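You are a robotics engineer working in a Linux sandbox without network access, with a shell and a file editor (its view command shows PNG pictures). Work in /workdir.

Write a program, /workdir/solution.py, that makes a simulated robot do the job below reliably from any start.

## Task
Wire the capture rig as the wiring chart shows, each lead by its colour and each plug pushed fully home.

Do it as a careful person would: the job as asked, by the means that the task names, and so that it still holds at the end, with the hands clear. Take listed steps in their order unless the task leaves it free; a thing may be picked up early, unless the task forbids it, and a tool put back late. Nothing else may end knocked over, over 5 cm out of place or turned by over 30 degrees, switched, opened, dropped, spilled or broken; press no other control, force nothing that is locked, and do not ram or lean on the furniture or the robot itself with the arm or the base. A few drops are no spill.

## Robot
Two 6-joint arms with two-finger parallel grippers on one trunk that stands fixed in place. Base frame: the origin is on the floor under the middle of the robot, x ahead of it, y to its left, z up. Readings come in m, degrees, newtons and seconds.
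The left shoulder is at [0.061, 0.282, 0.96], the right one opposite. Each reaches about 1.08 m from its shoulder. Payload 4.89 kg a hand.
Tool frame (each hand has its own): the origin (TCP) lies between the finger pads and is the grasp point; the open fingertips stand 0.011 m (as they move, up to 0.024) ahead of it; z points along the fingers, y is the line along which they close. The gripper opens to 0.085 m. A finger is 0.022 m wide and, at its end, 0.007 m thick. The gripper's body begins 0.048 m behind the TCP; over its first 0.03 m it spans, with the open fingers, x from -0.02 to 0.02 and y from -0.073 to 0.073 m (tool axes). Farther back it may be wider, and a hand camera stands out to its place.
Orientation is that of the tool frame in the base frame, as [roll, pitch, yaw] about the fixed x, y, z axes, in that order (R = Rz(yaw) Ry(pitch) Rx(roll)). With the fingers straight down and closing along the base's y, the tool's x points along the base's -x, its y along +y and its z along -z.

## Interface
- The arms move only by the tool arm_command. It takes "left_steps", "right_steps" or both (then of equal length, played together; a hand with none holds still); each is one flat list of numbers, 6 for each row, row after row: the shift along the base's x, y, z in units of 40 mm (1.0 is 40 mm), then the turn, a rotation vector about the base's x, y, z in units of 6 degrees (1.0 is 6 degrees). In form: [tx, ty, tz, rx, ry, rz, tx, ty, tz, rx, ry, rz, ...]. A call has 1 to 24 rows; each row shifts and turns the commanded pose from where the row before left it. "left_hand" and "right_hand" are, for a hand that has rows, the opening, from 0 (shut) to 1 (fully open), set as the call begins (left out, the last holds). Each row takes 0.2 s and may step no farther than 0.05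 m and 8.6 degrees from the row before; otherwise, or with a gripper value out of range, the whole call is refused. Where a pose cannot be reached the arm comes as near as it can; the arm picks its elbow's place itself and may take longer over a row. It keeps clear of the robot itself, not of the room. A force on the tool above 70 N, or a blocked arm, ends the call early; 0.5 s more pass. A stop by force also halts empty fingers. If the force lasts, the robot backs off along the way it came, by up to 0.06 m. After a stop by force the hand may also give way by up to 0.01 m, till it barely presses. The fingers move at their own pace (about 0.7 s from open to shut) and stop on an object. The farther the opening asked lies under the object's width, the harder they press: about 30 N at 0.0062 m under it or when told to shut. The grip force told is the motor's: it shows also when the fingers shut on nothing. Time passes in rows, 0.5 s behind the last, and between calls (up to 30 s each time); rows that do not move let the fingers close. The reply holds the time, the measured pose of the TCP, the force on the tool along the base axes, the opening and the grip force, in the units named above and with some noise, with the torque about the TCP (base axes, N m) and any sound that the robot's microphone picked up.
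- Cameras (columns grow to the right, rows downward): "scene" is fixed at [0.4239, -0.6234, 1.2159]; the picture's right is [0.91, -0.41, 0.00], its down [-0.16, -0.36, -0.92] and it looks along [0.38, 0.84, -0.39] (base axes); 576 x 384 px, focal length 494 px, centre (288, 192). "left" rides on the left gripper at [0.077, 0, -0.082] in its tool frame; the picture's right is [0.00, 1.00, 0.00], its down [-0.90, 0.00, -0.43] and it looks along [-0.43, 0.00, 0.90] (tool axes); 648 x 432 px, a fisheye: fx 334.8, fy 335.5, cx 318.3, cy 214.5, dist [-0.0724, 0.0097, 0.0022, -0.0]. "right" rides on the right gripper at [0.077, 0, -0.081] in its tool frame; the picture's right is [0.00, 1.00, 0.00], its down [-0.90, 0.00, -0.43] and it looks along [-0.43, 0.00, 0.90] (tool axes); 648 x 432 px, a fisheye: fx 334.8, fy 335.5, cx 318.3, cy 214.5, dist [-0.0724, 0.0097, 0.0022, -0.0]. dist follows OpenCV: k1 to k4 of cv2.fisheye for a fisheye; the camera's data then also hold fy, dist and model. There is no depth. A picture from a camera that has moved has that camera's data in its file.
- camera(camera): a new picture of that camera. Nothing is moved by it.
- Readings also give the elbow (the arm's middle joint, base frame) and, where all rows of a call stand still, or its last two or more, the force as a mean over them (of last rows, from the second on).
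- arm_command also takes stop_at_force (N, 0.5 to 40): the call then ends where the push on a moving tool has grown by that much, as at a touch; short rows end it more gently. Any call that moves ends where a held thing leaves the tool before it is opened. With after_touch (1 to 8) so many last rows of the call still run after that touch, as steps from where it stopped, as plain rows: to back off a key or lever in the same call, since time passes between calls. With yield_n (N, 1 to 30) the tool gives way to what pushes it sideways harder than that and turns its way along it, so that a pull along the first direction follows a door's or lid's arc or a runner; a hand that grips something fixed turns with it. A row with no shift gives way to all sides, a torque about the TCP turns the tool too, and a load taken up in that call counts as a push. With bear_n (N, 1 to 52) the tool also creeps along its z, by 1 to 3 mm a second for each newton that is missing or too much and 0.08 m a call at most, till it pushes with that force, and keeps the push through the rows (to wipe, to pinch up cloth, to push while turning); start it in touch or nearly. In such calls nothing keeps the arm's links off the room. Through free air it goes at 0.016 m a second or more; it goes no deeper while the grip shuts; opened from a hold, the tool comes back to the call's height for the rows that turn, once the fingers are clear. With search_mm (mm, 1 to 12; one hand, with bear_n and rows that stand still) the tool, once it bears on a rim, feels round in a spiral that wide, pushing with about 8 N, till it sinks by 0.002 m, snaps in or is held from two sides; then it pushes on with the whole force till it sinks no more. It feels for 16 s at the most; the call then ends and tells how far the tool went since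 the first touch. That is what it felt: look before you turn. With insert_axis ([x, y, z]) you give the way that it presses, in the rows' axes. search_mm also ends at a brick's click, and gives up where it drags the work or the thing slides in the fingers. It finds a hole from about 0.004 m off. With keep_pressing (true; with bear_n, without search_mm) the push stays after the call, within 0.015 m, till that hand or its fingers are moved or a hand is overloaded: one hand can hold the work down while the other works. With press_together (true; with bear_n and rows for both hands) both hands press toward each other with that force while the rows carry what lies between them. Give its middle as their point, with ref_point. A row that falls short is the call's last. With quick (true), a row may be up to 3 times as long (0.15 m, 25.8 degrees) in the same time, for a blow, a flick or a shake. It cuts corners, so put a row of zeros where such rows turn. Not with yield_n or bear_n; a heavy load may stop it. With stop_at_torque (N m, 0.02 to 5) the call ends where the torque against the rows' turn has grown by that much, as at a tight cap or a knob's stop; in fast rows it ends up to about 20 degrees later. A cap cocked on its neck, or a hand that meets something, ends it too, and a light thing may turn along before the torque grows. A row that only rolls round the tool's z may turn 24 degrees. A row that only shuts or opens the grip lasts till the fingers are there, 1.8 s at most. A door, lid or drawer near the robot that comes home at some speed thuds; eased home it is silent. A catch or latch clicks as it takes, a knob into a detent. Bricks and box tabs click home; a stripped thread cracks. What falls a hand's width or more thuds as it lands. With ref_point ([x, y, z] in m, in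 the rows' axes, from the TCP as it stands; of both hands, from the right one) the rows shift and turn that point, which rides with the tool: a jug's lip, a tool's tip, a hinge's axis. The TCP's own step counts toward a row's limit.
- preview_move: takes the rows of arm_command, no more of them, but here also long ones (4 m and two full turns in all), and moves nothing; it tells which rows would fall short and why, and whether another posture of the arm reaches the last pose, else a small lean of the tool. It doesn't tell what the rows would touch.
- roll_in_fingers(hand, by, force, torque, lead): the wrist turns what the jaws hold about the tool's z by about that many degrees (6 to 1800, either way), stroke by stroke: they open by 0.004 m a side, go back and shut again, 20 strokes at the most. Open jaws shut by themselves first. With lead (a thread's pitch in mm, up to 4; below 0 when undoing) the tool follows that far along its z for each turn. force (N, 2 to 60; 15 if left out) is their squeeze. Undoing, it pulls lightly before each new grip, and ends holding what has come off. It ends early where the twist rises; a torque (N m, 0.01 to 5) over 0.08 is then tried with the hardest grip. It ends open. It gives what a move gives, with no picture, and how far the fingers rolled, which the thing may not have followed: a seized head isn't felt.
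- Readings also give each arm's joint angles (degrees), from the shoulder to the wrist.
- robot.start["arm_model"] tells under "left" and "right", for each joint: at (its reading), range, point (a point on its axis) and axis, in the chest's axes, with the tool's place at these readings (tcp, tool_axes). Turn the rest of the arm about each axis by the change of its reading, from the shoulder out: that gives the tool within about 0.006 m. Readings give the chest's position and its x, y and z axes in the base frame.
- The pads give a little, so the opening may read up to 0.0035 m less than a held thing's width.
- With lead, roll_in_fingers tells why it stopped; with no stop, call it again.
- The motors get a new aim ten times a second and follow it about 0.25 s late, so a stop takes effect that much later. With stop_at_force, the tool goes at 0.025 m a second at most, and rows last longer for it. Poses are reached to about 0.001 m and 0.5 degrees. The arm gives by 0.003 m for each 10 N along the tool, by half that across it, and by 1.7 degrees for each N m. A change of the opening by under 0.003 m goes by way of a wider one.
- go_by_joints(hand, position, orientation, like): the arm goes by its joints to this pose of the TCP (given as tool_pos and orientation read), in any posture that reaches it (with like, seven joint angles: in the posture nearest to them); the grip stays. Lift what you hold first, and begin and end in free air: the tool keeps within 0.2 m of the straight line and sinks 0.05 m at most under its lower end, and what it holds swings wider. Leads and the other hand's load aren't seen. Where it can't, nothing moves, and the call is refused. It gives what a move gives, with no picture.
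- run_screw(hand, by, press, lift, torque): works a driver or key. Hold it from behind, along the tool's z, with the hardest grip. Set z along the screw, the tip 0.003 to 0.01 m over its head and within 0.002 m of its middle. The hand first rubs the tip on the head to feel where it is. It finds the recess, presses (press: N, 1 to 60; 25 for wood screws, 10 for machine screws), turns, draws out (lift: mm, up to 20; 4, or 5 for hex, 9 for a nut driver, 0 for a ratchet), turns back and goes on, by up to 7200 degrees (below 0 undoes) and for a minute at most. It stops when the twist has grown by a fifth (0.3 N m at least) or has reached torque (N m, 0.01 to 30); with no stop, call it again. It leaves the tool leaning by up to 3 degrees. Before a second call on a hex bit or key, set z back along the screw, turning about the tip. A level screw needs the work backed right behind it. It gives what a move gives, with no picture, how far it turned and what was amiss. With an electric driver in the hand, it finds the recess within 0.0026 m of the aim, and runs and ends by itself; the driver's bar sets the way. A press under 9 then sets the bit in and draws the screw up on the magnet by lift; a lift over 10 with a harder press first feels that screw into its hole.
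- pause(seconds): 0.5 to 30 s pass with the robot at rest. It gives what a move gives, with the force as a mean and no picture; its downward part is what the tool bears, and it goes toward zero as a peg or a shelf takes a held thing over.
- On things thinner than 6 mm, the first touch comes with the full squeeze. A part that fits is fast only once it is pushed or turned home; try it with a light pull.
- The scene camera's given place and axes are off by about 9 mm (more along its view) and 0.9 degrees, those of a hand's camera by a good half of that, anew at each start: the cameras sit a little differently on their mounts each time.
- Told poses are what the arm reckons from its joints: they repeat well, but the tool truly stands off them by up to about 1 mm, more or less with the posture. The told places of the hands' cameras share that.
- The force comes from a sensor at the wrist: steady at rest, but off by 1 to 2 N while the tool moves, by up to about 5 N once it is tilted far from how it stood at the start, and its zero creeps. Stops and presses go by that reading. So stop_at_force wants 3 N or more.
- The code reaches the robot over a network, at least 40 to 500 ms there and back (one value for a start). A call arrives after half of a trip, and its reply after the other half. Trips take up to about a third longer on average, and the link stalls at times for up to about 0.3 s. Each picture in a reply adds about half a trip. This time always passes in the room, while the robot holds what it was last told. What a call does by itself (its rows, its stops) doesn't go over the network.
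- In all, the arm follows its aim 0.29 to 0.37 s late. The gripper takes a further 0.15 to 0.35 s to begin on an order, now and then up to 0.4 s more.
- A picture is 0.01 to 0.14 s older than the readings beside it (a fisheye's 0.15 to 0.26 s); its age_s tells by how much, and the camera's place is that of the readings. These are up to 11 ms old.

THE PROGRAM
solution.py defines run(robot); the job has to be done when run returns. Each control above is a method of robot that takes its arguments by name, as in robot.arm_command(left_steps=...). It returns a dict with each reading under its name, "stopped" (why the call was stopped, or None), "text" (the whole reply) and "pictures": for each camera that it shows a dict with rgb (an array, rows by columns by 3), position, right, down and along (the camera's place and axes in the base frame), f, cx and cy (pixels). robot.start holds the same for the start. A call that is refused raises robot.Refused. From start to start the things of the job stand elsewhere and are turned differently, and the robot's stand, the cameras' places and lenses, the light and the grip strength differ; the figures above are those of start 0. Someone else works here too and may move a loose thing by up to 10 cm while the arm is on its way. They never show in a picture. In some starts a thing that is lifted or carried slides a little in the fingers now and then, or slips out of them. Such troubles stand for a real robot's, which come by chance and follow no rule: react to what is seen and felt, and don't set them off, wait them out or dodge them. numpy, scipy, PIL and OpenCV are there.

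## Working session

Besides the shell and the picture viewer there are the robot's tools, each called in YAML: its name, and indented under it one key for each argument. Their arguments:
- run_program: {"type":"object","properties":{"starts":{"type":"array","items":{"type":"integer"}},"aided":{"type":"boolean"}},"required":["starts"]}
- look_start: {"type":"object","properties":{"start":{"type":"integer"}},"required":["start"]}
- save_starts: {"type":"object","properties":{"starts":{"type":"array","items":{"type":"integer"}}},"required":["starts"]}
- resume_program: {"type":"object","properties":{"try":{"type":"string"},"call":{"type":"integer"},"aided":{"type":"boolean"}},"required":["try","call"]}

Start 0 reads:
clock: 0.0
left_tool_pos: [0.6621, 0.2919, 1.0311]
left_orientation: [-180.0, 0.0, -180.0]
left_ft_force: [0.0, 0.0, 0.0]
left_ft_torque: [0.0, 0.0, 0.0]
left_finger_gap: 0.0852
left_grasp_force: 0.2
left_joint angles: [-0.6, 16.5, 0.0, 87.5, 103.9, 90.0, -0.6]
left_elbow: [0.1798, 0.414, 1.368]
right_tool_pos: [0.5359, -0.1647, 1.0278]
right_orientation: [180.0, 0.0, 180.0]
right_ft_force: [0.0, 0.0, 0.0]
right_ft_torque: [0.0, 0.0, 0.0]
right_finger_gap: 0.0852
right_grasp_force: 0.0
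right_joint angles: [13.9, 6.4, 0.0, 100.3, 106.7, 90.0, 13.9]
right_elbow: [0.105, -0.402, 1.382]
chest position: [0.0002, 0.0001, 0.9601]
chest axes: [[1.0, 0.0, 0.0], [0.0, 1.0, 0.0], [0.0, 0.0, 1.0]]
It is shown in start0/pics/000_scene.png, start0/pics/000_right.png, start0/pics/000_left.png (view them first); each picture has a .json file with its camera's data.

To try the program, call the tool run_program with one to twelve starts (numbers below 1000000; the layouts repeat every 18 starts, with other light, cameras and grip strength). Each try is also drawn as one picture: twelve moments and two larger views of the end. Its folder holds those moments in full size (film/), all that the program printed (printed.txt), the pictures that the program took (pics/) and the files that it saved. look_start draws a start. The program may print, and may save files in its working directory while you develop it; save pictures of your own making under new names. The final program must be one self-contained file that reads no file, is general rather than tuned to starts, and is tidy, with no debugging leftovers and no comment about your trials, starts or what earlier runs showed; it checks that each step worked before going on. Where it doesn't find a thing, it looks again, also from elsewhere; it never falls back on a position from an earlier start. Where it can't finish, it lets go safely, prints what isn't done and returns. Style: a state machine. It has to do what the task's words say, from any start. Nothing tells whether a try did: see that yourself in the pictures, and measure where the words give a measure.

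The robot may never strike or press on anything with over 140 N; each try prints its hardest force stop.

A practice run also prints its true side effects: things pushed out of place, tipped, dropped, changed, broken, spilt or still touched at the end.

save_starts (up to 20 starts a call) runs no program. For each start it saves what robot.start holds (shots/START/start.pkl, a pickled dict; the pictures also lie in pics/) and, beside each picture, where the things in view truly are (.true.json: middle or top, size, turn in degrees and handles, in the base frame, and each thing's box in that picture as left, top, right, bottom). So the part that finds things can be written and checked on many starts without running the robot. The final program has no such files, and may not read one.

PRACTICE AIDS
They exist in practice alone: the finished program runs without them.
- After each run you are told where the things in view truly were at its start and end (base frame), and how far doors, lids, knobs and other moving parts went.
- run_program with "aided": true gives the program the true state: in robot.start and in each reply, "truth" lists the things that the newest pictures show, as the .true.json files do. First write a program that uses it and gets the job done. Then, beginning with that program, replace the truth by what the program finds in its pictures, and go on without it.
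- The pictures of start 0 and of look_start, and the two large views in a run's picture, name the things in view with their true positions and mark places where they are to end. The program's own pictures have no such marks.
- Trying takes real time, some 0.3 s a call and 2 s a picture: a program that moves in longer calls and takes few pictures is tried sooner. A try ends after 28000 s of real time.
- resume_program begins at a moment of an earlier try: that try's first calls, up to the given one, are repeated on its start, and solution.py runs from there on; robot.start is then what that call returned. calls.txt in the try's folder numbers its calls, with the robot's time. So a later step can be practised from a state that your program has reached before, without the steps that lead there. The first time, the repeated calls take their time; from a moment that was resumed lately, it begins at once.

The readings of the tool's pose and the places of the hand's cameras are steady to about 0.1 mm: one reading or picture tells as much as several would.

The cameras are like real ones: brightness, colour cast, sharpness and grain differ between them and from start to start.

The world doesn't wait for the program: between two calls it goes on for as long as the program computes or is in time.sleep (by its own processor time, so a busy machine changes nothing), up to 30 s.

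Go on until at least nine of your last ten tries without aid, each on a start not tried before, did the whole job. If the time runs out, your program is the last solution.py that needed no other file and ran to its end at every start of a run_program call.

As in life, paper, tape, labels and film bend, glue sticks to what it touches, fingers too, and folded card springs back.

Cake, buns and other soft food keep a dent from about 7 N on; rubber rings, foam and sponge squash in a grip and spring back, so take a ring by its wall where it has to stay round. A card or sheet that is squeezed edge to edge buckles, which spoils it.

```bash
cd /workdir; ls -laR . | head -50; cat start0/pics/*.json; nproc; free -g; python3 -c "import cv2, scipy, numpy; print(cv2.__version__, scipy.__version__, numpy.__version__)"; pip list 2>/dev/null
```

```text
.:
total 16
drwxr-xr-x  4 agent agent 4096 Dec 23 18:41 .
drwxr-xr-x 22 root  root  4096 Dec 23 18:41 ..
drwxr-xr-x  2 agent agent 4096 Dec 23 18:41 pics
drwxr-xr-x  3 agent agent 4096 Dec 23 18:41 start0

./pics:
total 8
drwxr-xr-x 2 agent agent 4096 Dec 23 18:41 .
drwxr-xr-x 4 agent agent 4096 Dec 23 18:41 ..

./start0:
total 12
drwxr-xr-x 3 agent agent 4096 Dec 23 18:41 .
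drwxr-xr-x 4 agent agent 4096 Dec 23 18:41 ..
drwxr-xr-x 2 agent agent 4096 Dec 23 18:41 pics

./start0/pics:
total 1136
drwxr-xr-x 2 agent agent   4096 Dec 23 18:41 .
drwxr-xr-x 3 agent agent   4096 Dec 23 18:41 ..
-rw-r--r-- 1 agent agent    268 Jan  1  1970 000_left.json
-rw-r--r-- 1 agent agent 435867 Jan  1  1970 000_left.png
-rw-r--r-- 1 agent agent    269 Jan  1  1970 000_right.json
-rw-r--r-- 1 agent agent 341034 Jan  1  1970 000_right.png
-rw-r--r-- 1 agent agent    198 Jan  1  1970 000_scene.json
-rw-r--r-- 1 agent agent 360320 Jan  1  1970 000_scene.png
{"position": [0.5853, 0.2921, 1.1131], "right": [0.0002, 1.0, 0.0009], "down": [0.9036, -0.0005, 0.4285], "along": [0.4285, 0.0008, -0.9036], "f": 334.8, "cx": 318.3, "cy": 214.5, "fy": 335.5, "dist": [-0.0724, 0.0097, 0.0022, -0.0], "model": "fisheye", "age_s": 0.17}{"position": [0.4586, -0.1647, 1.109], "right": [-0.0005, 1.0, 0.0006], "down": [0.9032, 0.0002, 0.4292], "along": [0.4292, 0.0007, -0.9032], "f": 334.8, "cx": 318.3, "cy": 214.5, "fy": 335.5, "dist": [-0.0724, 0.0097, 0.0022, -0.0], "model": "fisheye", "age_s": 0.182}{"position": [0.4239, -0.6234, 1.2159], "right": [0.9124, -0.4093, 0.0], "down": [-0.1594, -0.3553, -0.9211], "along": [0.377, 0.8404, -0.3894], "f": 494.2, "cx": 288.0, "cy": 192.0, "age_s": 0.032}2
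               total        used        free      shared  buff/cache   available
Mem:               3           0           3           0           0           3
Swap:              0           0           0
4.12.0 1.16.1 2.3.5
```

View /workdir/start0/pics/000_scene.png

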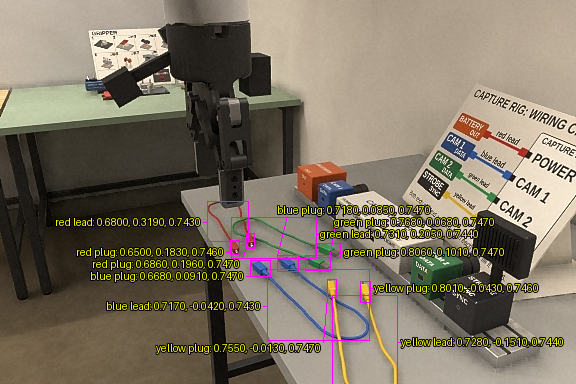

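View /workdir/start0/pics/000_right.png

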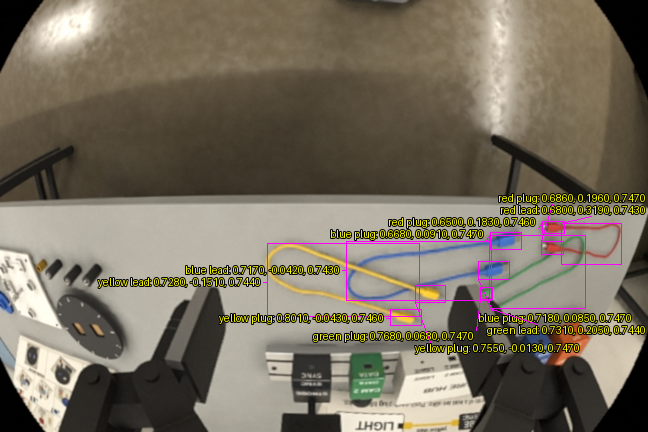

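View /workdir/start0/pics/000_left.png

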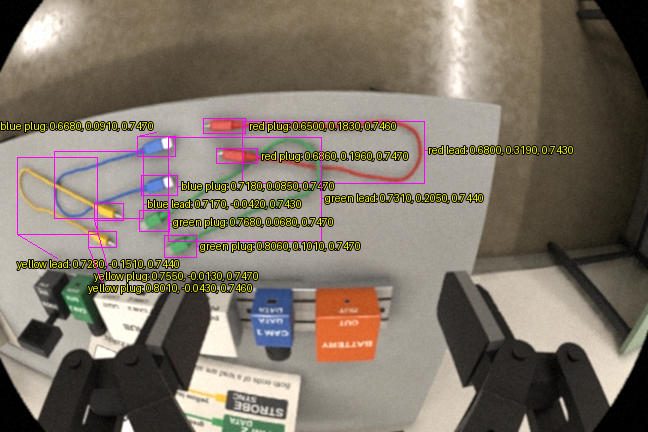

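save_starts:
  starts: [0,1,2,3,4,5,6,7,8,9,10,11,12,13,14,15,16,17]

```text
shots/0: start.pkl, pics/000_scene.true.json, pics/000_right.true.json, pics/000_left.true.json
shots/1: start.pkl, pics/000_scene.true.json, pics/000_right.true.json, pics/000_left.true.json
shots/2: start.pkl, pics/000_scene.true.json, pics/000_right.true.json, pics/000_left.true.json
shots/3: start.pkl, pics/000_scene.true.json, pics/000_right.true.json, pics/000_left.true.json
shots/4: start.pkl, pics/000_scene.true.json, pics/000_right.true.json, pics/000_left.true.json
shots/5: start.pkl, pics/000_scene.true.json, pics/000_right.true.json, pics/000_left.true.json
shots/6: start.pkl, pics/000_scene.true.json, pics/000_right.true.json, pics/000_left.true.json
shots/7: start.pkl, pics/000_scene.true.json, pics/000_right.true.json, pics/000_left.true.json
shots/8: start.pkl, pics/000_scene.true.json, pics/000_right.true.json, pics/000_left.true.json
shots/9: start.pkl, pics/000_scene.true.json, pics/000_right.true.json, pics/000_left.true.json
shots/10: start.pkl, pics/000_scene.true.json, pics/000_right.true.json, pics/000_left.true.json
shots/11: start.pkl, pics/000_scene.true.json, pics/000_right.true.json, pics/000_left.true.json
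shots/12: start.pkl, pics/000_scene.true.json, pics/000_right.true.json, pics/000_left.true.json
shots/13: start.pkl, pics/000_scene.true.json, pics/000_right.true.json, pics/000_left.true.json
shots/14: start.pkl, pics/000_scene.true.json, pics/000_right.true.json, pics/000_left.true.json
shots/15: start.pkl, pics/000_scene.true.json, pics/000_right.true.json, pics/000_left.true.json
shots/16: start.pkl, pics/000_scene.true.json, pics/000_right.true.json, pics/000_left.true.json
shots/17: start.pkl, pics/000_scene.true.json, pics/000_right.true.json, pics/000_left.true.json
```

```bash
cd /workdir; ls -la shots/0 shots/0/pics; cat shots/0/pics/000_scene.true.json; echo; cat shots/0/pics/000_left.true.json; python3 -c "
import pickle
d=pickle.load(open('shots/0/start.pkl','rb'))
for k,v in d.items():
    if k!='pictures': print(k,':',v)
for k,v in d['pictures'].items():
    print(k,{a:(b if a!='rgb' else b.shape) for a,b in v.items()})
"
```

```text
shots/0:
total 2308
drwxr-xr-x  3 agent agent    4096 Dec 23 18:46 .
drwxr-xr-x 20 agent agent    4096 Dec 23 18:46 ..
drwxr-xr-x  2 agent agent    4096 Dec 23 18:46 pics
-rw-r--r--  1 agent agent 2348018 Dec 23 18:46 start.pkl

shots/0/pics:
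total 1144
drwxr-xr-x 2 agent agent   4096 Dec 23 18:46 .
drwxr-xr-x 3 agent agent   4096 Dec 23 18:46 ..
-rw-r--r-- 1 agent agent    268 Jan  1  1970 000_left.json
-rw-r--r-- 1 agent agent 438120 Jan  1  1970 000_left.png
-rw-r--r-- 1 agent agent   2224 Jan  1  1970 000_left.true.json
-rw-r--r-- 1 agent agent    269 Jan  1  1970 000_right.json
-rw-r--r-- 1 agent agent 333949 Jan  1  1970 000_right.png
-rw-r--r-- 1 agent agent   2200 Jan  1  1970 000_right.true.json
-rw-r--r-- 1 agent agent    198 Jan  1  1970 000_scene.json
-rw-r--r-- 1 agent agent 361303 Jan  1  1970 000_scene.png
-rw-r--r-- 1 agent agent   2229 Jan  1  1970 000_scene.true.json
{"time_s": 0.0, "things": [{"name": "red lead", "centre": [0.68, 0.319, 0.743], "corners": [[0.651, 0.206, 0.746], [0.69, 0.218, 0.747], [0.717, 0.395, 0.742], [0.663, 0.404, 0.742]], "top_z": 0.747, "box": [207, 201, 248, 241]}, {"name": "red plug", "centre": [0.65, 0.183, 0.746], "size": [0.012, 0.012, 0.05], "yaw": 176.0, "tilt": 90, "foot_top_z": [0.74, 0.752], "box": [230, 240, 239, 254]}, {"name": "red plug", "centre": [0.686, 0.196, 0.747], "size": [0.012, 0.012, 0.05], "yaw": 170.0, "tilt": 88, "foot_top_z": [0.74, 0.754], "box": [246, 233, 254, 248]}, {"name": "blue lead", "centre": [0.717, -0.042, 0.743], "corners": [[0.672, 0.067, 0.747], [0.711, -0.126, 0.742], [0.757, -0.123, 0.742], [0.723, 0.061, 0.747]], "top_z": 0.747, "box": [267, 269, 369, 340]}, {"name": "blue plug", "centre": [0.668, 0.091, 0.747], "size": [0.015, 0.014, 0.053], "yaw": 10.0, "tilt": 90, "foot_top_z": [0.74, 0.754], "box": [250, 260, 270, 276]}, {"name": "blue plug", "centre": [0.718, 0.085, 0.747], "size": [0.015, 0.014, 0.053], "yaw": 11.0, "tilt": 90, "foot_top_z": [0.74, 0.754], "box": [277, 255, 298, 271]}, {"name": "green lead", "centre":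 [0.731, 0.205, 0.744], "corners": [[0.671, 0.265, 0.744], [0.759, 0.091, 0.747], [0.796, 0.124, 0.747], [0.72, 0.291, 0.747]], "top_z": 0.747, "box": [231, 217, 316, 258]}, {"name": "green plug", "centre": [0.768, 0.068, 0.747], "size": [0.015, 0.014, 0.053], "yaw": -158.0, "tilt": 90, "foot_top_z": [0.74, 0.754], "box": [305, 255, 330, 270]}, {"name": "green plug", "centre": [0.806, 0.101, 0.747], "size": [0.015, 0.014, 0.053], "yaw": -157.0, "tilt": 90, "foot_top_z": [0.74, 0.754], "box": [315, 243, 340, 257]}, {"name": "yellow lead", "centre": [0.728, -0.151, 0.744], "corners": [[0.677, -0.222, 0.742], [0.72, -0.238, 0.742], [0.791, -0.066, 0.746], [0.746, -0.036, 0.748]], "top_z": 0.748, "box": [332, 295, 397, 384]}, {"name": "yellow plug", "centre": [0.755, -0.013, 0.747], "size": [0.012, 0.012, 0.054], "yaw": -22.0, "tilt": 88, "foot_top_z": [0.739, 0.754], "box": [327, 279, 336, 297]}, {"name": "yellow plug", "centre": [0.801, -0.043, 0.746], "size": [0.012, 0.012, 0.054], "yaw": -22.0, "tilt": 90, "foot_top_z": [0.74, 0.752], "box": [360, 281, 370, 302]}]}
{"time_s": 0.0, "things": [{"name": "red lead", "centre": [0.68, 0.319, 0.743], "corners": [[0.651, 0.206, 0.746], [0.69, 0.218, 0.747], [0.717, 0.395, 0.742], [0.663, 0.404, 0.742]], "top_z": 0.747, "box": [242, 121, 424, 183]}, {"name": "red plug", "centre": [0.65, 0.183, 0.746], "size": [0.012, 0.012, 0.05], "yaw": 176.0, "tilt": 90, "foot_top_z": [0.74, 0.752], "box": [203, 118, 245, 133]}, {"name": "red plug", "centre": [0.686, 0.196, 0.747], "size": [0.012, 0.012, 0.05], "yaw": 170.0, "tilt": 88, "foot_top_z": [0.74, 0.754], "box": [216, 148, 257, 163]}, {"name": "blue lead", "centre": [0.717, -0.042, 0.743], "corners": [[0.672, 0.067, 0.747], [0.711, -0.126, 0.742], [0.757, -0.123, 0.742], [0.723, 0.061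, 0.747]], "top_z": 0.747, "box": [54, 151, 143, 218]}, {"name": "blue plug", "centre": [0.668, 0.091, 0.747], "size": [0.015, 0.014, 0.053], "yaw": 10.0, "tilt": 90, "foot_top_z": [0.74, 0.754], "box": [137, 136, 175, 156]}, {"name": "blue plug", "centre": [0.718, 0.085, 0.747], "size": [0.015, 0.014, 0.053], "yaw": 11.0, "tilt": 90, "foot_top_z": [0.74, 0.754], "box": [141, 175, 177, 195]}, {"name": "green lead", "centre": [0.731, 0.205, 0.744], "corners": [[0.671, 0.265, 0.744], [0.759, 0.091, 0.747], [0.796, 0.124, 0.747], [0.72, 0.291, 0.747]], "top_z": 0.747, "box": [168, 137, 321, 241]}, {"name": "green plug", "centre": [0.768, 0.068, 0.747], "size": [0.015, 0.014, 0.053], "yaw": -158.0, "tilt": 90, "foot_top_z": [0.74, 0.754], "box": [139, 210, 169, 231]}, {"name": "green plug", "centre": [0.806, 0.101, 0.747], "size": [0.015, 0.014, 0.053], "yaw": -157.0, "tilt": 90, "foot_top_z": [0.74, 0.754], "box": [164, 235, 196, 257]}, {"name": "yellow lead", "centre": [0.728, -0.151, 0.744], "corners": [[0.677, -0.222, 0.742], [0.72, -0.238, 0.742], [0.791, -0.066, 0.746], [0.746, -0.036, 0.748]], "top_z": 0.748, "box": [17, 157, 97, 234]}, {"name": "yellow plug", "centre": [0.755, -0.013, 0.747], "size": [0.012, 0.012, 0.054], "yaw": -22.0, "tilt": 88, "foot_top_z": [0.739, 0.754], "box": [94, 203, 123, 220]}, {"name": "yellow plug", "centre": [0.801, -0.043, 0.746], "size": [0.012, 0.012, 0.054], "yaw": -22.0, "tilt": 90, "foot_top_z": [0.74, 0.752], "box": [88, 231, 116, 247]}]}stopped : None
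text : clock: 0.0
left_tool_pos: [0.6621, 0.2919, 1.0311]
left_orientation: [-180.0, 0.0, -180.0]
left_ft_force: [0.0, 0.0, 0.0]
left_ft_torque: [0.0, 0.0, 0.0]
left_finger_gap: 0.0852
left_grasp_force: 0.2
left_joint angles: [-0.6, 16.5, 0.0, 87.5, 103.9, 90.0, -0.6]
left_elbow: [0.1798, 0.414, 1.368]
right_tool_pos: [0.5359, -0.1647, 1.0278]
right_orientation: [180.0, 0.0, 180.0]
right_ft_force: [0.0, 0.0, 0.0]
right_ft_torque: [0.0, 0.0, 0.0]
right_finger_gap: 0.0852
right_grasp_force: 0.0
right_joint angles: [13.9, 6.4, 0.0, 100.3, 106.7, 90.0, 13.9]
right_elbow: [0.105, -0.402, 1.382]
chest position: [0.0002, 0.0001, 0.9601]
chest axes: [[1.0, 0.0, 0.0], [0.0, 1.0, 0.0], [0.0, 0.0, 1.0]]
clock : 0.0
left_tool_pos : [0.6621, 0.2919, 1.0311]
left_orientation : [-180.0, 0.0, -180.0]
left_ft_force : [0.0, 0.0, 0.0]
left_ft_torque : [0.0, 0.0, 0.0]
left_finger_gap : 0.0852
left_grasp_force : 0.2
left_joint angles : [-0.6, 16.5, 0.0, 87.5, 103.9, 90.0, -0.6]
left_elbow : [0.1798, 0.414, 1.368]
right_tool_pos : [0.5359, -0.1647, 1.0278]
right_orientation : [180.0, 0.0, 180.0]
right_ft_force : [0.0, 0.0, 0.0]
right_ft_torque : [0.0, 0.0, 0.0]
right_finger_gap : 0.0852
right_grasp_force : 0.0
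right_joint angles : [13.9, 6.4, 0.0, 100.3, 106.7, 90.0, 13.9]
right_elbow : [0.105, -0.402, 1.382]
chest position : [0.0002, 0.0001, 0.9601]
chest axes : [[1.0, 0.0, 0.0], [0.0, 1.0, 0.0], [0.0, 0.0, 1.0]]
arm_model : {'left': {'at': [-0.57, 16.45, 0.0, 87.46, 103.9, 90.01, -0.6], 'range': [[-170.0, 170.0], [-95.0, 112.0], [0.0, 0.0], [2.0, 164.0], [-66.0, 273.0], [-170.0, 170.0], [-175.0, 175.0]], 'point': [[0.06, 0.42, 0.0], [0.0614, 0.282, 0.0], [0.0614, 0.282, 0.0], [0.1804, 0.4142, 0.4076], [0.5609, 0.418, 0.3133], [0.5622, 0.291, 0.3133], [0.6621, 0.292, 0.2133]], 'axis': [[0.0, 0.0, -1.0], [-0.0099, 1.0, 0.0], [0.0, 0.0, 0.0], [-0.0099, 1.0, 0.0], [0.0099, -1.0, 0.0], [1.0, 0.0099, -0.0002], [0.0002, -0.0002, 1.0]], 'slides': [False, False, False, False, False, False, False], 'tcp': [0.6621, 0.292, 0.0713], 'tool_axes': [[-1.0, 0.0005, 0.0002], [0.0005, 1.0, 0.0002], [-0.0002, 0.0002, -1.0]]}, 'right': {'at': [13.86, 6.44, 0.0, 100.26, 106.72, 90.0, 13.87], 'range': [[-170.0, 170.0], [-95.0, 112.0], [0.0, 0.0], [2.0, 164.0], [-66.0, 273.0], [-170.0, 170.0], [-175.0, 175.0]], 'point': [[0.06, -0.42, 0.0], [0.0269, -0.286, 0.0], [0.0269, -0.286, 0.0], [0.1046, -0.4018, 0.4223], [0.4691, -0.3118, 0.3097], [0.4387, -0.1885, 0.3097], [0.5358, -0.1646, 0.2097]], 'axis': [[0.0, 0.0, 1.0], [-0.2395, 0.9709, 0.0], [0.0, 0.0, 0.0], [-0.2395, 0.9709, 0.0], [0.2395, -0.9709, 0.0], [-0.9709, -0.2395, -0.0003], [0.0003, 0.0001, -1.0]], 'slides': [False, False, False, False, False, False, False], 'tcp': [0.5359, -0.1646, 0.0676], 'tool_axes': [[-1.0, 0.0001, -0.0003], [0.0001, 1.0, 0.0001], [0.0003, 0.0001, -1.0]]}}
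scene {'position': array([ 0.4239, -0.6234,  1.2159]), 'right': array([ 0.9124, -0.4093,  0.    ]), 'down': array([-0.1594, -0.3553, -0.9211]), 'along': array([ 0.377 ,  0.8404, -0.3894]), 'f': 494.2, 'cx': 288.0, 'cy': 192.0, 'age_s': 0.032, 'rgb': (384, 576, 3)}
right {'position': array([ 0.4586, -0.1647,  1.109 ]), 'right': array([-5.e-04,  1.e+00,  6.e-04]), 'down': array([9.032e-01, 2.000e-04, 4.292e-01]), 'along': array([ 4.292e-01,  7.000e-04, -9.032e-01]), 'f': 334.8, 'cx': 318.3, 'cy': 214.5, 'fy': 335.5, 'dist': array([-0.0724,  0.0097,  0.0022, -0.    ]), 'model': 'fisheye', 'age_s': 0.182, 'rgb': (432, 648, 3)}
left {'position': array([0.5853, 0.2921, 1.1131]), 'right': array([2.e-04, 1.e+00, 9.e-04]), 'down': array([ 9.036e-01, -5.000e-04,  4.285e-01]), 'along': array([ 4.285e-01,  8.000e-04, -9.036e-01]), 'f': 334.8, 'cx': 318.3, 'cy': 214.5, 'fy': 335.5, 'dist': array([-0.0724,  0.0097,  0.0022, -0.    ]), 'model': 'fisheye', 'age_s': 0.17, 'rgb': (432, 648, 3)}
```

```bash
cd /workdir; mkdir -p v; python3 -c "
import cv2, numpy as np
for nm,rng in (('a',range(0,6)),('b',range(6,12)),('c',range(12,18))):
    ims=[cv2.imread(f'shots/{i}/pics/000_scene.png') for i in rng]
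    ims=[cv2.putText(im.copy(),str(i),(5,25),0,1,(0,0,255),2) for im,i in zip(ims,rng)]
    cv2.imwrite(f'v/scene_{nm}.png',np.vstack([np.hstack(ims[:3]),np.hstack(ims[3:])]))
"
```

```text
(no output)
```

View /workdir/v/scene_a.png

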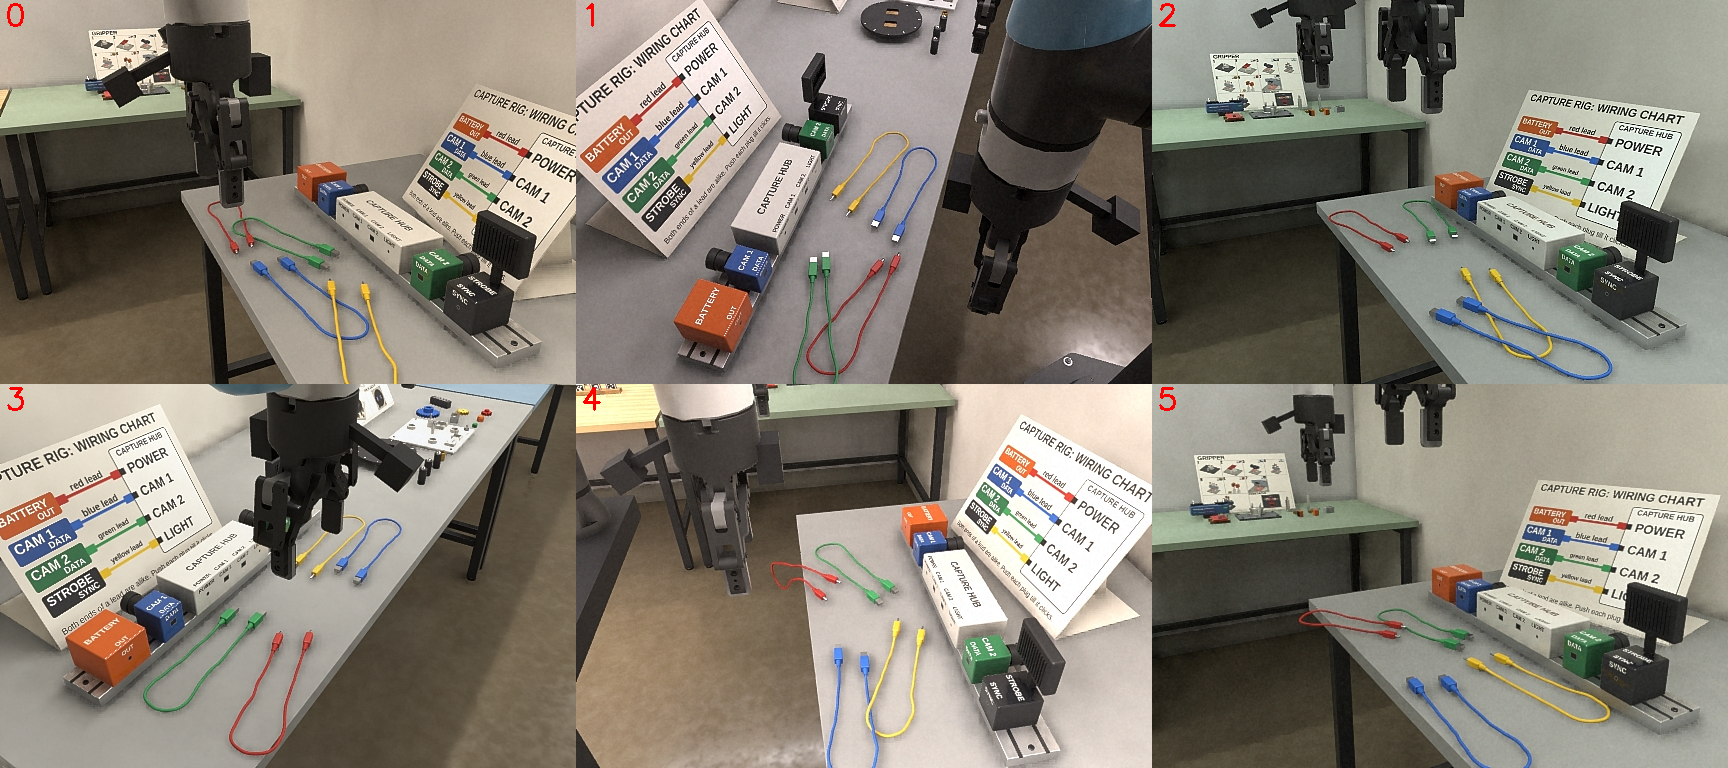

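View /workdir/v/scene_b.png

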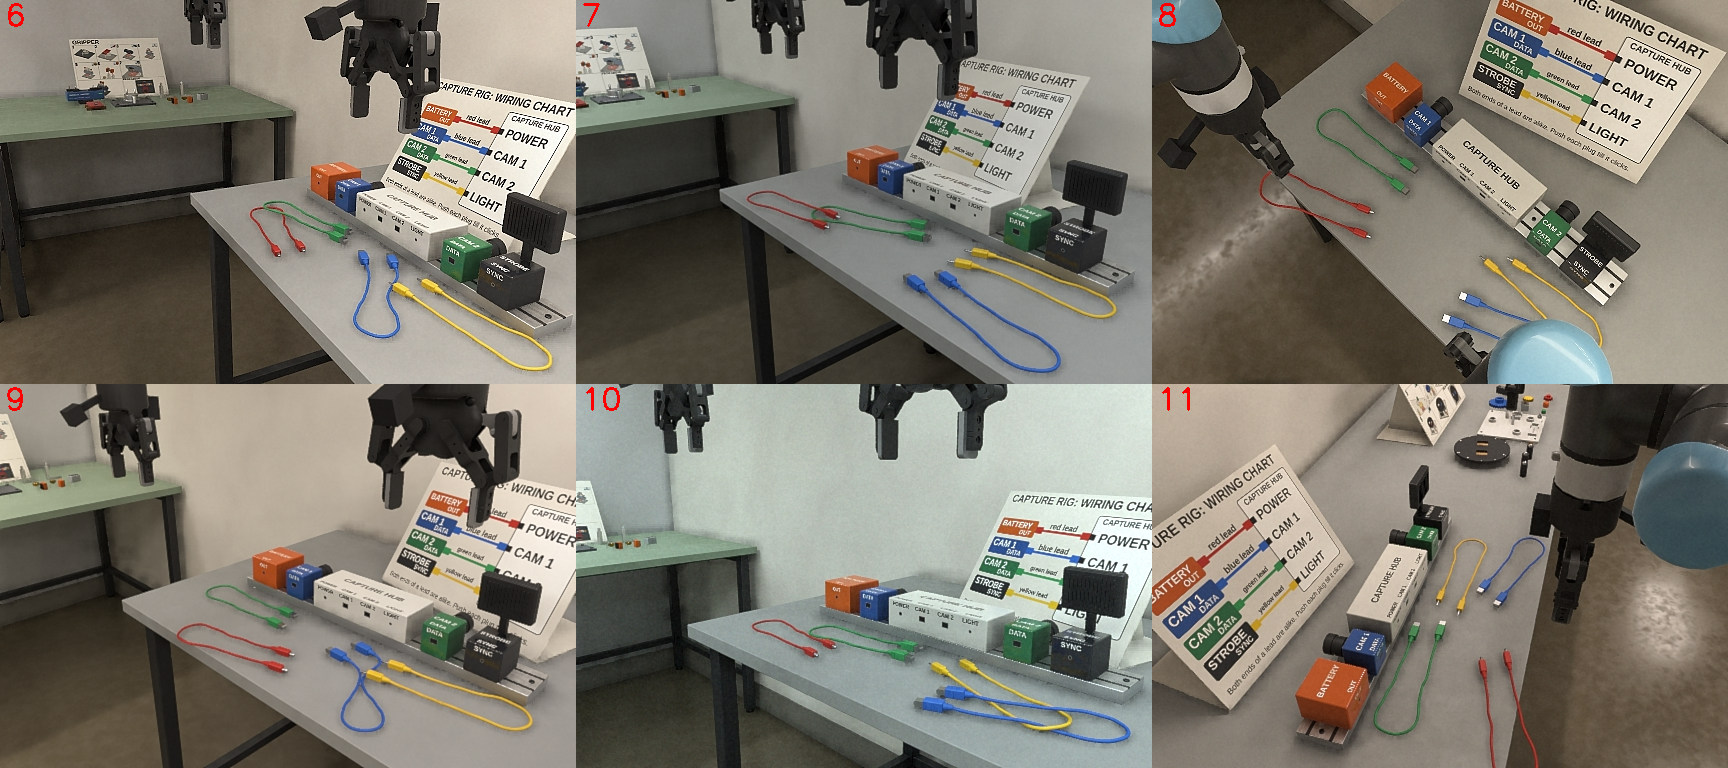

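View /workdir/v/scene_c.png

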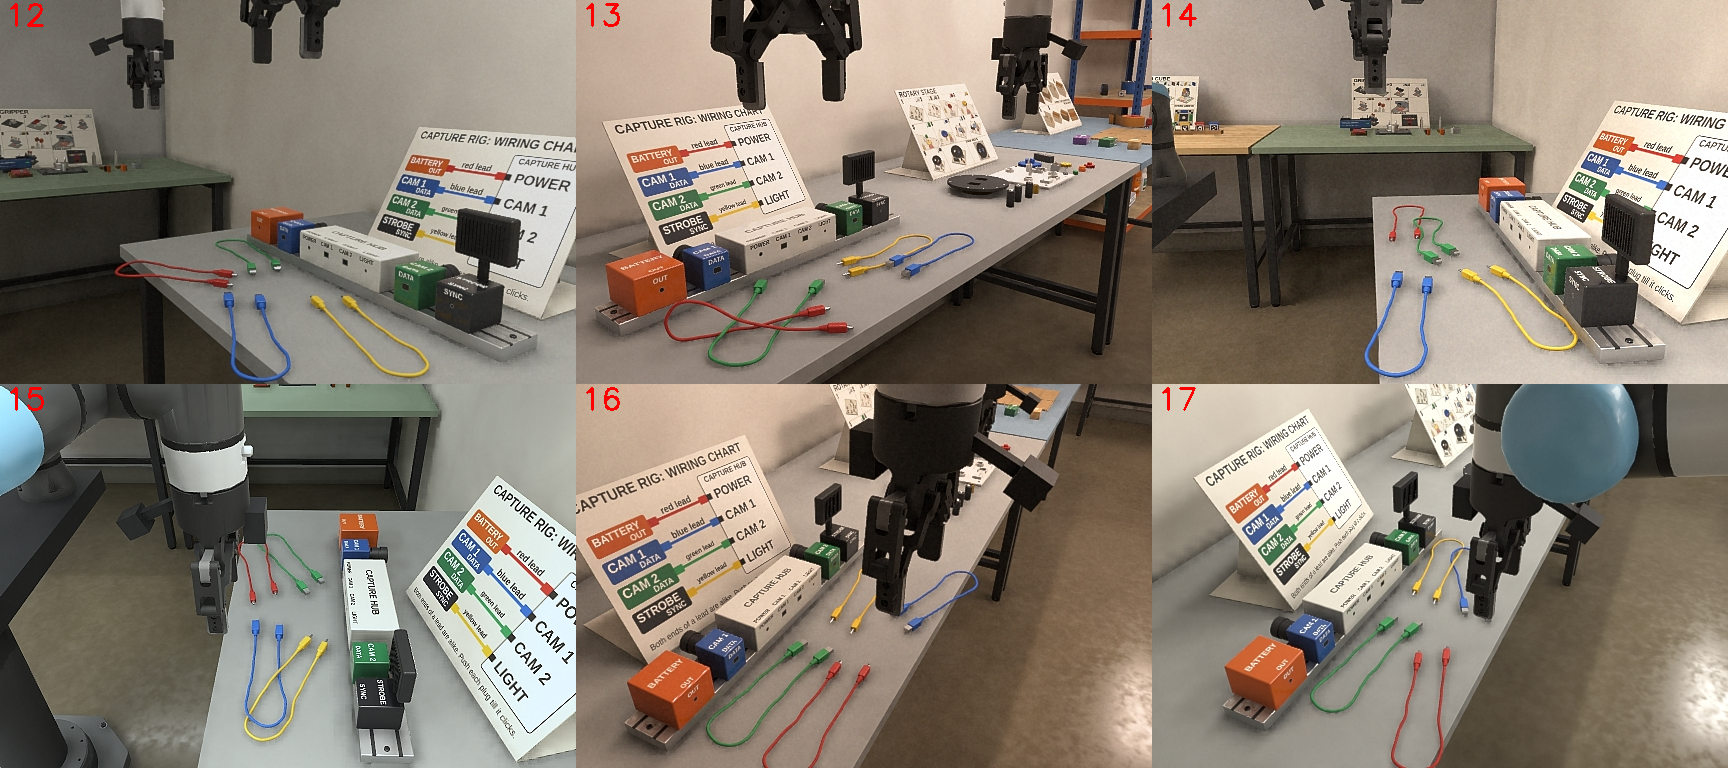

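```bash
cd /workdir; python3 -c "
import cv2, numpy as np
for cam in ('left','right'):
  for nm,rng in (('a',range(0,9)),('b',range(9,18))):
    ims=[cv2.imread(f'shots/{i}/pics/000_{cam}.png') for i in rng]
    ims=[cv2.putText(im.copy(),str(i),(5,25),0,1,(0,0,255),2) for im,i in zip(ims,rng)]
    cv2.imwrite(f'v/{cam}_{nm}.png',np.vstack([np.hstack(ims[:3]),np.hstack(ims[3:6]),np.hstack(ims[6:])]))
import pickle,json
for i in range(18):
    d=pickle.load(open(f'shots/{i}/start.pkl','rb'))
    print(i,d['left_tool_pos'],d['left_orientation'],d['right_tool_pos'],d['right_orientation'],d['chest position'], d['pictures']['left']['f'],d['pictures']['left']['rgb'].shape,d['pictures']['left'].get('dist'),d['pictures']['left']['position']-d['left_tool_pos'])
    th={}
    for c in ('scene','left','right'):
        for t in json.load(open(f'shots/{i}/pics/000_{c}.true.json'))['things']:
            th[(t['name'],tuple(t['centre']))]=t
    print('   ',[ (t['name'][:1],t['centre'],t['yaw'],t['tilt']) for t in th.values() if 'plug' in t['name']])
    print('   ',set(t['name'] for t in th.values())-{a+' '+b for a in ('red','blue','green','yellow') for b in ('plug','lead')})
"
```

```text
0 [0.6621, 0.2919, 1.0311] [-180.0, 0.0, -180.0] [0.5359, -0.1647, 1.0278] [180.0, 0.0, 180.0] [0.0002, 0.0001, 0.9601] 334.8 (432, 648, 3) [-0.0724  0.0097  0.0022 -0.    ] [-0.0768  0.0002  0.082 ]
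    [('r', [0.65, 0.183, 0.746], 176.0, 90), ('r', [0.686, 0.196, 0.747], 170.0, 88), ('b', [0.668, 0.091, 0.747], 10.0, 90), ('b', [0.718, 0.085, 0.747], 11.0, 90), ('g', [0.768, 0.068, 0.747], -158.0, 90), ('g', [0.806, 0.101, 0.747], -157.0, 90), ('y', [0.755, -0.013, 0.747], -22.0, 88), ('y', [0.801, -0.043, 0.746], -22.0, 90)]
    set()
1 [0.4887, 0.2744, 1.1251] [-180.0, 0.0, -180.0] [0.5595, -0.2783, 1.0206] [180.0, 0.1, 180.0] [-0.0002, 0.0, 0.96] 334.8 (432, 648, 3) [-0.0724  0.0097  0.0022 -0.    ] [-0.0771  0.0001  0.0819]
    [('r', [0.613, 0.068, 0.746], 174.0, 90), ('r', [0.643, 0.087, 0.746], 160.0, 90), ('b', [0.623, -0.001, 0.747], -6.0, 90), ('b', [0.669, -0.023, 0.747], -6.0, 90), ('g', [0.732, 0.109, 0.747], -160.0, 90), ('g', [0.75, 0.127, 0.747], -163.0, 90), ('y', [0.725, -0.033, 0.746], -14.0, 90), ('y', [0.768, -0.06, 0.746], -14.0, 90)]
    {'roller post'}
2 [0.5214, 0.206, 1.0637] [-179.9, 0.0, 179.9] [0.5306, -0.1805, 1.0808] [-180.0, 0.0, -180.0] [0.0001, -0.0, 0.9599] 334.8 (432, 648, 3) [-0.0724  0.0097  0.0022 -0.    ] [-0.0772  0.0002  0.0819]
    [('r', [0.622, 0.142, 0.746], -167.0, 90), ('r', [0.665, 0.168, 0.746], -167.0, 90), ('b', [0.607, -0.125, 0.747], 26.0, 89), ('b', [0.66, -0.114, 0.747], 24.0, 89), ('g', [0.72, 0.147, 0.747], 162.0, 90), ('g', [0.771, 0.148, 0.747], 162.0, 90), ('y', [0.703, -0.022, 0.746], -13.0, 90), ('y', [0.746, -0.048, 0.746], -11.0, 90)]
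    set()
3 [0.5254, 0.1953, 1.0771] [180.0, 0.0, 180.0] [0.6111, -0.3064, 1.1053] [179.7, 0.2, 179.8] [-0.0001, -0.0, 0.96] 334.8 (432, 648, 3) [-0.0724  0.0097  0.0022 -0.    ] [-0.077  0.     0.082]
    [('r', [0.63, 0.011, 0.746], -164.0, 90), ('r', [0.672, 0.04, 0.746], -164.0, 90), ('b', [0.634, -0.198, 0.747], 3.0, 90), ('b', [0.683, -0.211, 0.747], 3.0, 90), ('g', [0.732, 0.017, 0.747], -179.0, 90), ('g', [0.78, 0.034, 0.747], -179.0, 90), ('y', [0.715, -0.166, 0.746], 2.0, 90), ('y', [0.764, -0.18, 0.746], 2.0, 90)]
    set()
4 [0.5302, 0.2938, 1.0845] [-180.0, 0.0, 180.0] [0.5058, -0.2401, 1.0968] [180.0, 0.1, -179.9] [0.0, -0.0001, 0.9599] 334.8 (432, 648, 3) [-0.0724  0.0097  0.0022 -0.    ] [-0.0767  0.      0.0821]
    [('r', [0.597, 0.121, 0.746], 25.0, 90), ('r', [0.627, 0.168, 0.746], -47.0, 90), ('b', [0.612, -0.058, 0.747], -6.0, 90), ('b', [0.654, -0.086, 0.747], -6.0, 90), ('g', [0.702, 0.09, 0.747], -155.0, 90), ('g', [0.741, 0.12, 0.747], -152.0, 90), ('y', [0.729, -0.006, 0.746], -21.0, 90), ('y', [0.768, -0.036, 0.746], -23.0, 90)]
    set()
5 [0.5678, 0.3206, 1.0324] [-180.0, 0.0, -180.0] [0.5368, -0.1623, 1.1181] [-180.0, 0.0, -180.0] [0.0001, -0.0001, 0.96] 334.8 (432, 648, 3) [-0.0724  0.0097  0.0022 -0.    ] [-7.83e-02 -1.00e-04  8.09e-02]
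    [('r', [0.641, 0.164, 0.746], -146.0, 90), ('r', [0.672, 0.204, 0.746], -146.0, 90), ('b', [0.594, -0.047, 0.747], -2.0, 90), ('b', [0.641, -0.065, 0.747], -2.0, 90), ('g', [0.722, 0.065, 0.747], -159.0, 90), ('g', [0.761, 0.097, 0.747], -159.0, 90), ('y', [0.716, -0.022, 0.746], 11.0, 90), ('y', [0.766, -0.028, 0.746], 11.0, 90)]
    set()
6 [0.529, 0.1851, 1.115] [180.0, 0.1, -180.0] [0.5997, -0.2267, 1.0559] [-180.0, 0.0, -180.0] [-0.0001, -0.0, 0.9602] 334.8 (432, 648, 3) [-0.0724  0.0097  0.0022 -0.    ] [-0.0773  0.0001  0.0817]
    [('r', [0.615, 0.085, 0.746], 171.0, 90), ('r', [0.664, 0.083, 0.746], 172.0, 90), ('b', [0.742, -0.012, 0.747], -23.0, 90), ('b', [0.78, -0.045, 0.747], -23.0, 90), ('g', [0.746, 0.086, 0.747], -170.0, 90), ('g', [0.776, 0.115, 0.747], -166.0, 90), ('y', [0.733, -0.128, 0.746], 7.0, 90), ('y', [0.783, -0.138, 0.746], 7.0, 90)]
    set()
7 [0.6212, 0.3066, 1.0591] [-179.5, -0.1, 179.9] [0.5443, -0.1339, 1.0621] [180.0, 0.1, 180.0] [0.0001, 0.0, 0.96] 334.8 (432, 648, 3) [-0.0724  0.0097  0.0022 -0.    ] [-0.0765  0.0006  0.082 ]
    [('r', [0.632, 0.207, 0.746], -170.0, 90), ('r', [0.677, 0.234, 0.747], -171.0, 87), ('b', [0.624, -0.064, 0.747], -7.0, 90), ('b', [0.67, -0.086, 0.747], -7.0, 90), ('g', [0.739, 0.054, 0.747], -156.0, 90), ('g', [0.777, 0.088, 0.747], -156.0, 90), ('y', [0.725, -0.067, 0.746], 27.0, 90), ('y', [0.776, -0.059, 0.746], 27.0, 90)]
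    set()
8 [0.5423, 0.1425, 1.0823] [180.0, 0.0, 180.0] [0.5305, -0.295, 1.0975] [-180.0, 0.0, 180.0] [0.0001, 0.0001, 0.96] 334.8 (432, 648, 3) [-0.0724  0.0097  0.0022 -0.    ] [-0.077   0.0003  0.082 ]
    [('r', [0.604, 0.067, 0.746], -159.0, 90), ('r', [0.643, 0.099, 0.746], -159.0, 90), ('b', [0.609, -0.185, 0.747], 25.0, 90), ('b', [0.659, -0.18, 0.747], 22.0, 90), ('g', [0.726, 0.085, 0.747], -175.0, 90), ('g', [0.772, 0.105, 0.747], -175.0, 90), ('y', [0.733, -0.159, 0.746], 2.0, 90), ('y', [0.771, -0.197, 0.746], 11.0, 90)]
    set()
9 [0.5199, 0.2098, 1.0525] [180.0, 0.0, -179.9] [0.5594, -0.3195, 1.0922] [-180.0, 0.0, -180.0] [0.0002, -0.0001, 0.9597] 334.8 (432, 648, 3) [-0.0724  0.0097  0.0022 -0.    ] [-7.68e-02 -1.00e-04  8.18e-02]
    [('r', [0.619, -0.021, 0.746], -166.0, 90), ('r', [0.662, 0.006, 0.746], -166.0, 90), ('b', [0.723, -0.07, 0.747], -3.0, 90), ('b', [0.77, -0.089, 0.747], -3.0, 90), ('g', [0.725, 0.095, 0.747], -179.0, 90), ('g', [0.773, 0.111, 0.747], -179.0, 90), ('y', [0.715, -0.154, 0.746], 11.0, 90), ('y', [0.765, -0.161, 0.746], 11.0, 90)]
    set()
10 [0.5555, 0.3503, 1.0949] [180.0, 0.0, 180.0] [0.5292, -0.1844, 1.0774] [-180.0, 0.0, -180.0] [-0.0001, 0.0001, 0.9599] 334.8 (432, 648, 3) [-0.0724  0.0097  0.0022 -0.    ] [-0.0769 -0.0003  0.0819]
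    [('r', [0.687, 0.193, 0.746], 173.0, 90), ('r', [0.736, 0.204, 0.746], 173.0, 90), ('b', [0.673, -0.088, 0.747], 21.0, 88), ('b', [0.725, -0.086, 0.748], 20.0, 87), ('g', [0.783, 0.071, 0.747], -175.0, 90), ('g', [0.83, 0.091, 0.747], -175.0, 90), ('y', [0.784, -0.01, 0.746], -16.0, 90), ('y', [0.827, -0.033, 0.746], -17.0, 90)]
    set()
11 [0.5355, 0.1664, 1.0477] [180.0, 0.1, -180.0] [0.6923, -0.3755, 1.0705] [-179.9, 0.1, -179.9] [-0.0001, -0.0, 0.96] 334.8 (432, 648, 3) [-0.0724  0.0097  0.0022 -0.    ] [-0.0771  0.0001  0.082 ]
    [('r', [0.603, 0.039, 0.746], -159.0, 90), ('r', [0.643, 0.071, 0.746], -159.0, 90), ('b', [0.645, -0.116, 0.747], -16.0, 90), ('b', [0.686, -0.144, 0.747], -16.0, 90), ('g', [0.741, 0.009, 0.747], -178.0, 90), ('g', [0.789, 0.026, 0.747], -178.0, 90), ('y', [0.72, -0.07, 0.746], 0.0, 90), ('y', [0.768, -0.086, 0.746], 0.0, 90)]
    {'roller post'}
12 [0.5906, 0.2786, 1.0509] [180.0, 0.0, -180.0] [0.5616, -0.2504, 1.1097] [180.0, 0.0, -180.0] [0.0, -0.0, 0.9602] 334.8 (432, 648, 3) [-0.0724  0.0097  0.0022 -0.    ] [-0.0769  0.      0.0817]
    [('r', [0.64, 0.066, 0.746], -145.0, 90), ('r', [0.671, 0.107, 0.746], -145.0, 90), ('b', [0.617, -0.013, 0.747], -23.0, 90), ('b', [0.655, -0.046, 0.747], -23.0, 90), ('g', [0.725, 0.105, 0.747], 156.0, 90), ('g', [0.775, 0.1, 0.747], 156.0, 90), ('y', [0.732, -0.091, 0.746], -13.0, 90), ('y', [0.776, -0.117, 0.746], -13.0, 90)]
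    set()
13 [0.5221, 0.2041, 1.0916] [180.0, 0.0, 180.0] [0.5636, -0.345, 1.0254] [180.0, 0.0, -179.9] [0.0001, -0.0001, 0.96] 334.8 (432, 648, 3) [-0.0724  0.0097  0.0022 -0.    ] [-0.077  -0.0002  0.0822]
    [('r', [0.646, 0.035, 0.746], -151.0, 90), ('r', [0.704, 0.02, 0.746], -118.0, 90), ('b', [0.681, -0.199, 0.747], 0.0, 90), ('b', [0.729, -0.214, 0.747], 0.0, 90), ('g', [0.763, -0.039, 0.747], -158.0, 90), ('g', [0.835, 0.019, 0.747], -146.0, 90), ('y', [0.755, -0.129, 0.746], -15.0, 90), ('y', [0.798, -0.157, 0.746], -15.0, 90)]
    set()
14 [0.547, 0.2724, 1.0896] [-180.0, 0.0, -180.0] [0.5703, -0.2142, 1.0508] [180.0, 0.0, -180.0] [0.0001, 0.0001, 0.9599] 334.8 (432, 648, 3) [-0.0724  0.0097  0.0022 -0.    ] [-0.0769  0.      0.0817]
    [('r', [0.604, 0.139, 0.746], 173.0, 90), ('r', [0.654, 0.149, 0.746], 173.0, 90), ('b', [0.601, -0.068, 0.747], -11.0, 90), ('b', [0.645, -0.093, 0.747], -11.0, 90), ('g', [0.665, 0.019, 0.747], -155.0, 90), ('g', [0.701, 0.053, 0.747], -155.0, 90), ('y', [0.716, -0.061, 0.746], 29.0, 90), ('y', [0.766, -0.051, 0.746], 29.0, 90)]
    set()
15 [0.5138, 0.2235, 1.0811] [-179.9, 0.0, 180.0] [0.6862, -0.3583, 1.0661] [-179.8, 0.1, -179.9] [-0.0001, -0.0, 0.9599] 334.8 (432, 648, 3) [-0.0724  0.0097  0.0022 -0.    ] [-0.075   0.0002  0.0788]
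    [('r', [0.667, 0.026, 0.746], -169.0, 90), ('r', [0.711, 0.059, 0.746], -166.0, 90), ('b', [0.681, -0.068, 0.747], 4.0, 90), ('b', [0.73, -0.081, 0.747], 1.0, 90), ('g', [0.774, 0.064, 0.747], -150.0, 90), ('g', [0.807, 0.102, 0.747], -150.0, 90), ('y', [0.782, -0.11, 0.747], -32.0, 88), ('y', [0.815, -0.123, 0.746], -23.0, 90)]
    {'roller post'}
16 [0.5413, 0.342, 1.1262] [-180.0, 0.0, 180.0] [0.6316, -0.2152, 1.0406] [180.0, 0.1, -179.9] [-0.0001, 0.0001, 0.96] 334.8 (432, 648, 3) [-0.0724  0.0097  0.0022 -0.    ] [-7.90e-02  1.00e-04  8.08e-02]
    [('r', [0.685, 0.121, 0.746], -179.0, 90), ('r', [0.732, 0.137, 0.746], -179.0, 90), ('b', [0.656, -0.041, 0.747], -17.0, 90), ('b', [0.697, -0.071, 0.747], -17.0, 90), ('g', [0.769, 0.119, 0.747], 167.0, 90), ('g', [0.819, 0.124, 0.747], 167.0, 90), ('y', [0.755, 0.014, 0.746], 6.0, 90), ('y', [0.804, 0.003, 0.746], 6.0, 90)]
    {'roller post'}
17 [0.5109, 0.2308, 1.0364] [-180.0, 0.1, 179.9] [0.6028, -0.2602, 1.0735] [180.0, 0.0, 180.0] [0.0, 0.0002, 0.9599] 334.8 (432, 648, 3) [-0.0724  0.0097  0.0022 -0.    ] [-7.71e-02  1.00e-04  8.17e-02]
    [('r', [0.635, 0.081, 0.746], -162.0, 90), ('r', [0.675, 0.111, 0.746], -162.0, 90), ('b', [0.612, -0.065, 0.747], 30.0, 90), ('b', [0.661, -0.067, 0.747], 28.0, 90), ('g', [0.721, 0.044, 0.747], 167.0, 90), ('g', [0.772, 0.049, 0.747], 167.0, 90), ('y', [0.723, -0.072, 0.746], 11.0, 90), ('y', [0.773, -0.079, 0.746], 9.0, 90)]
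    set()
```

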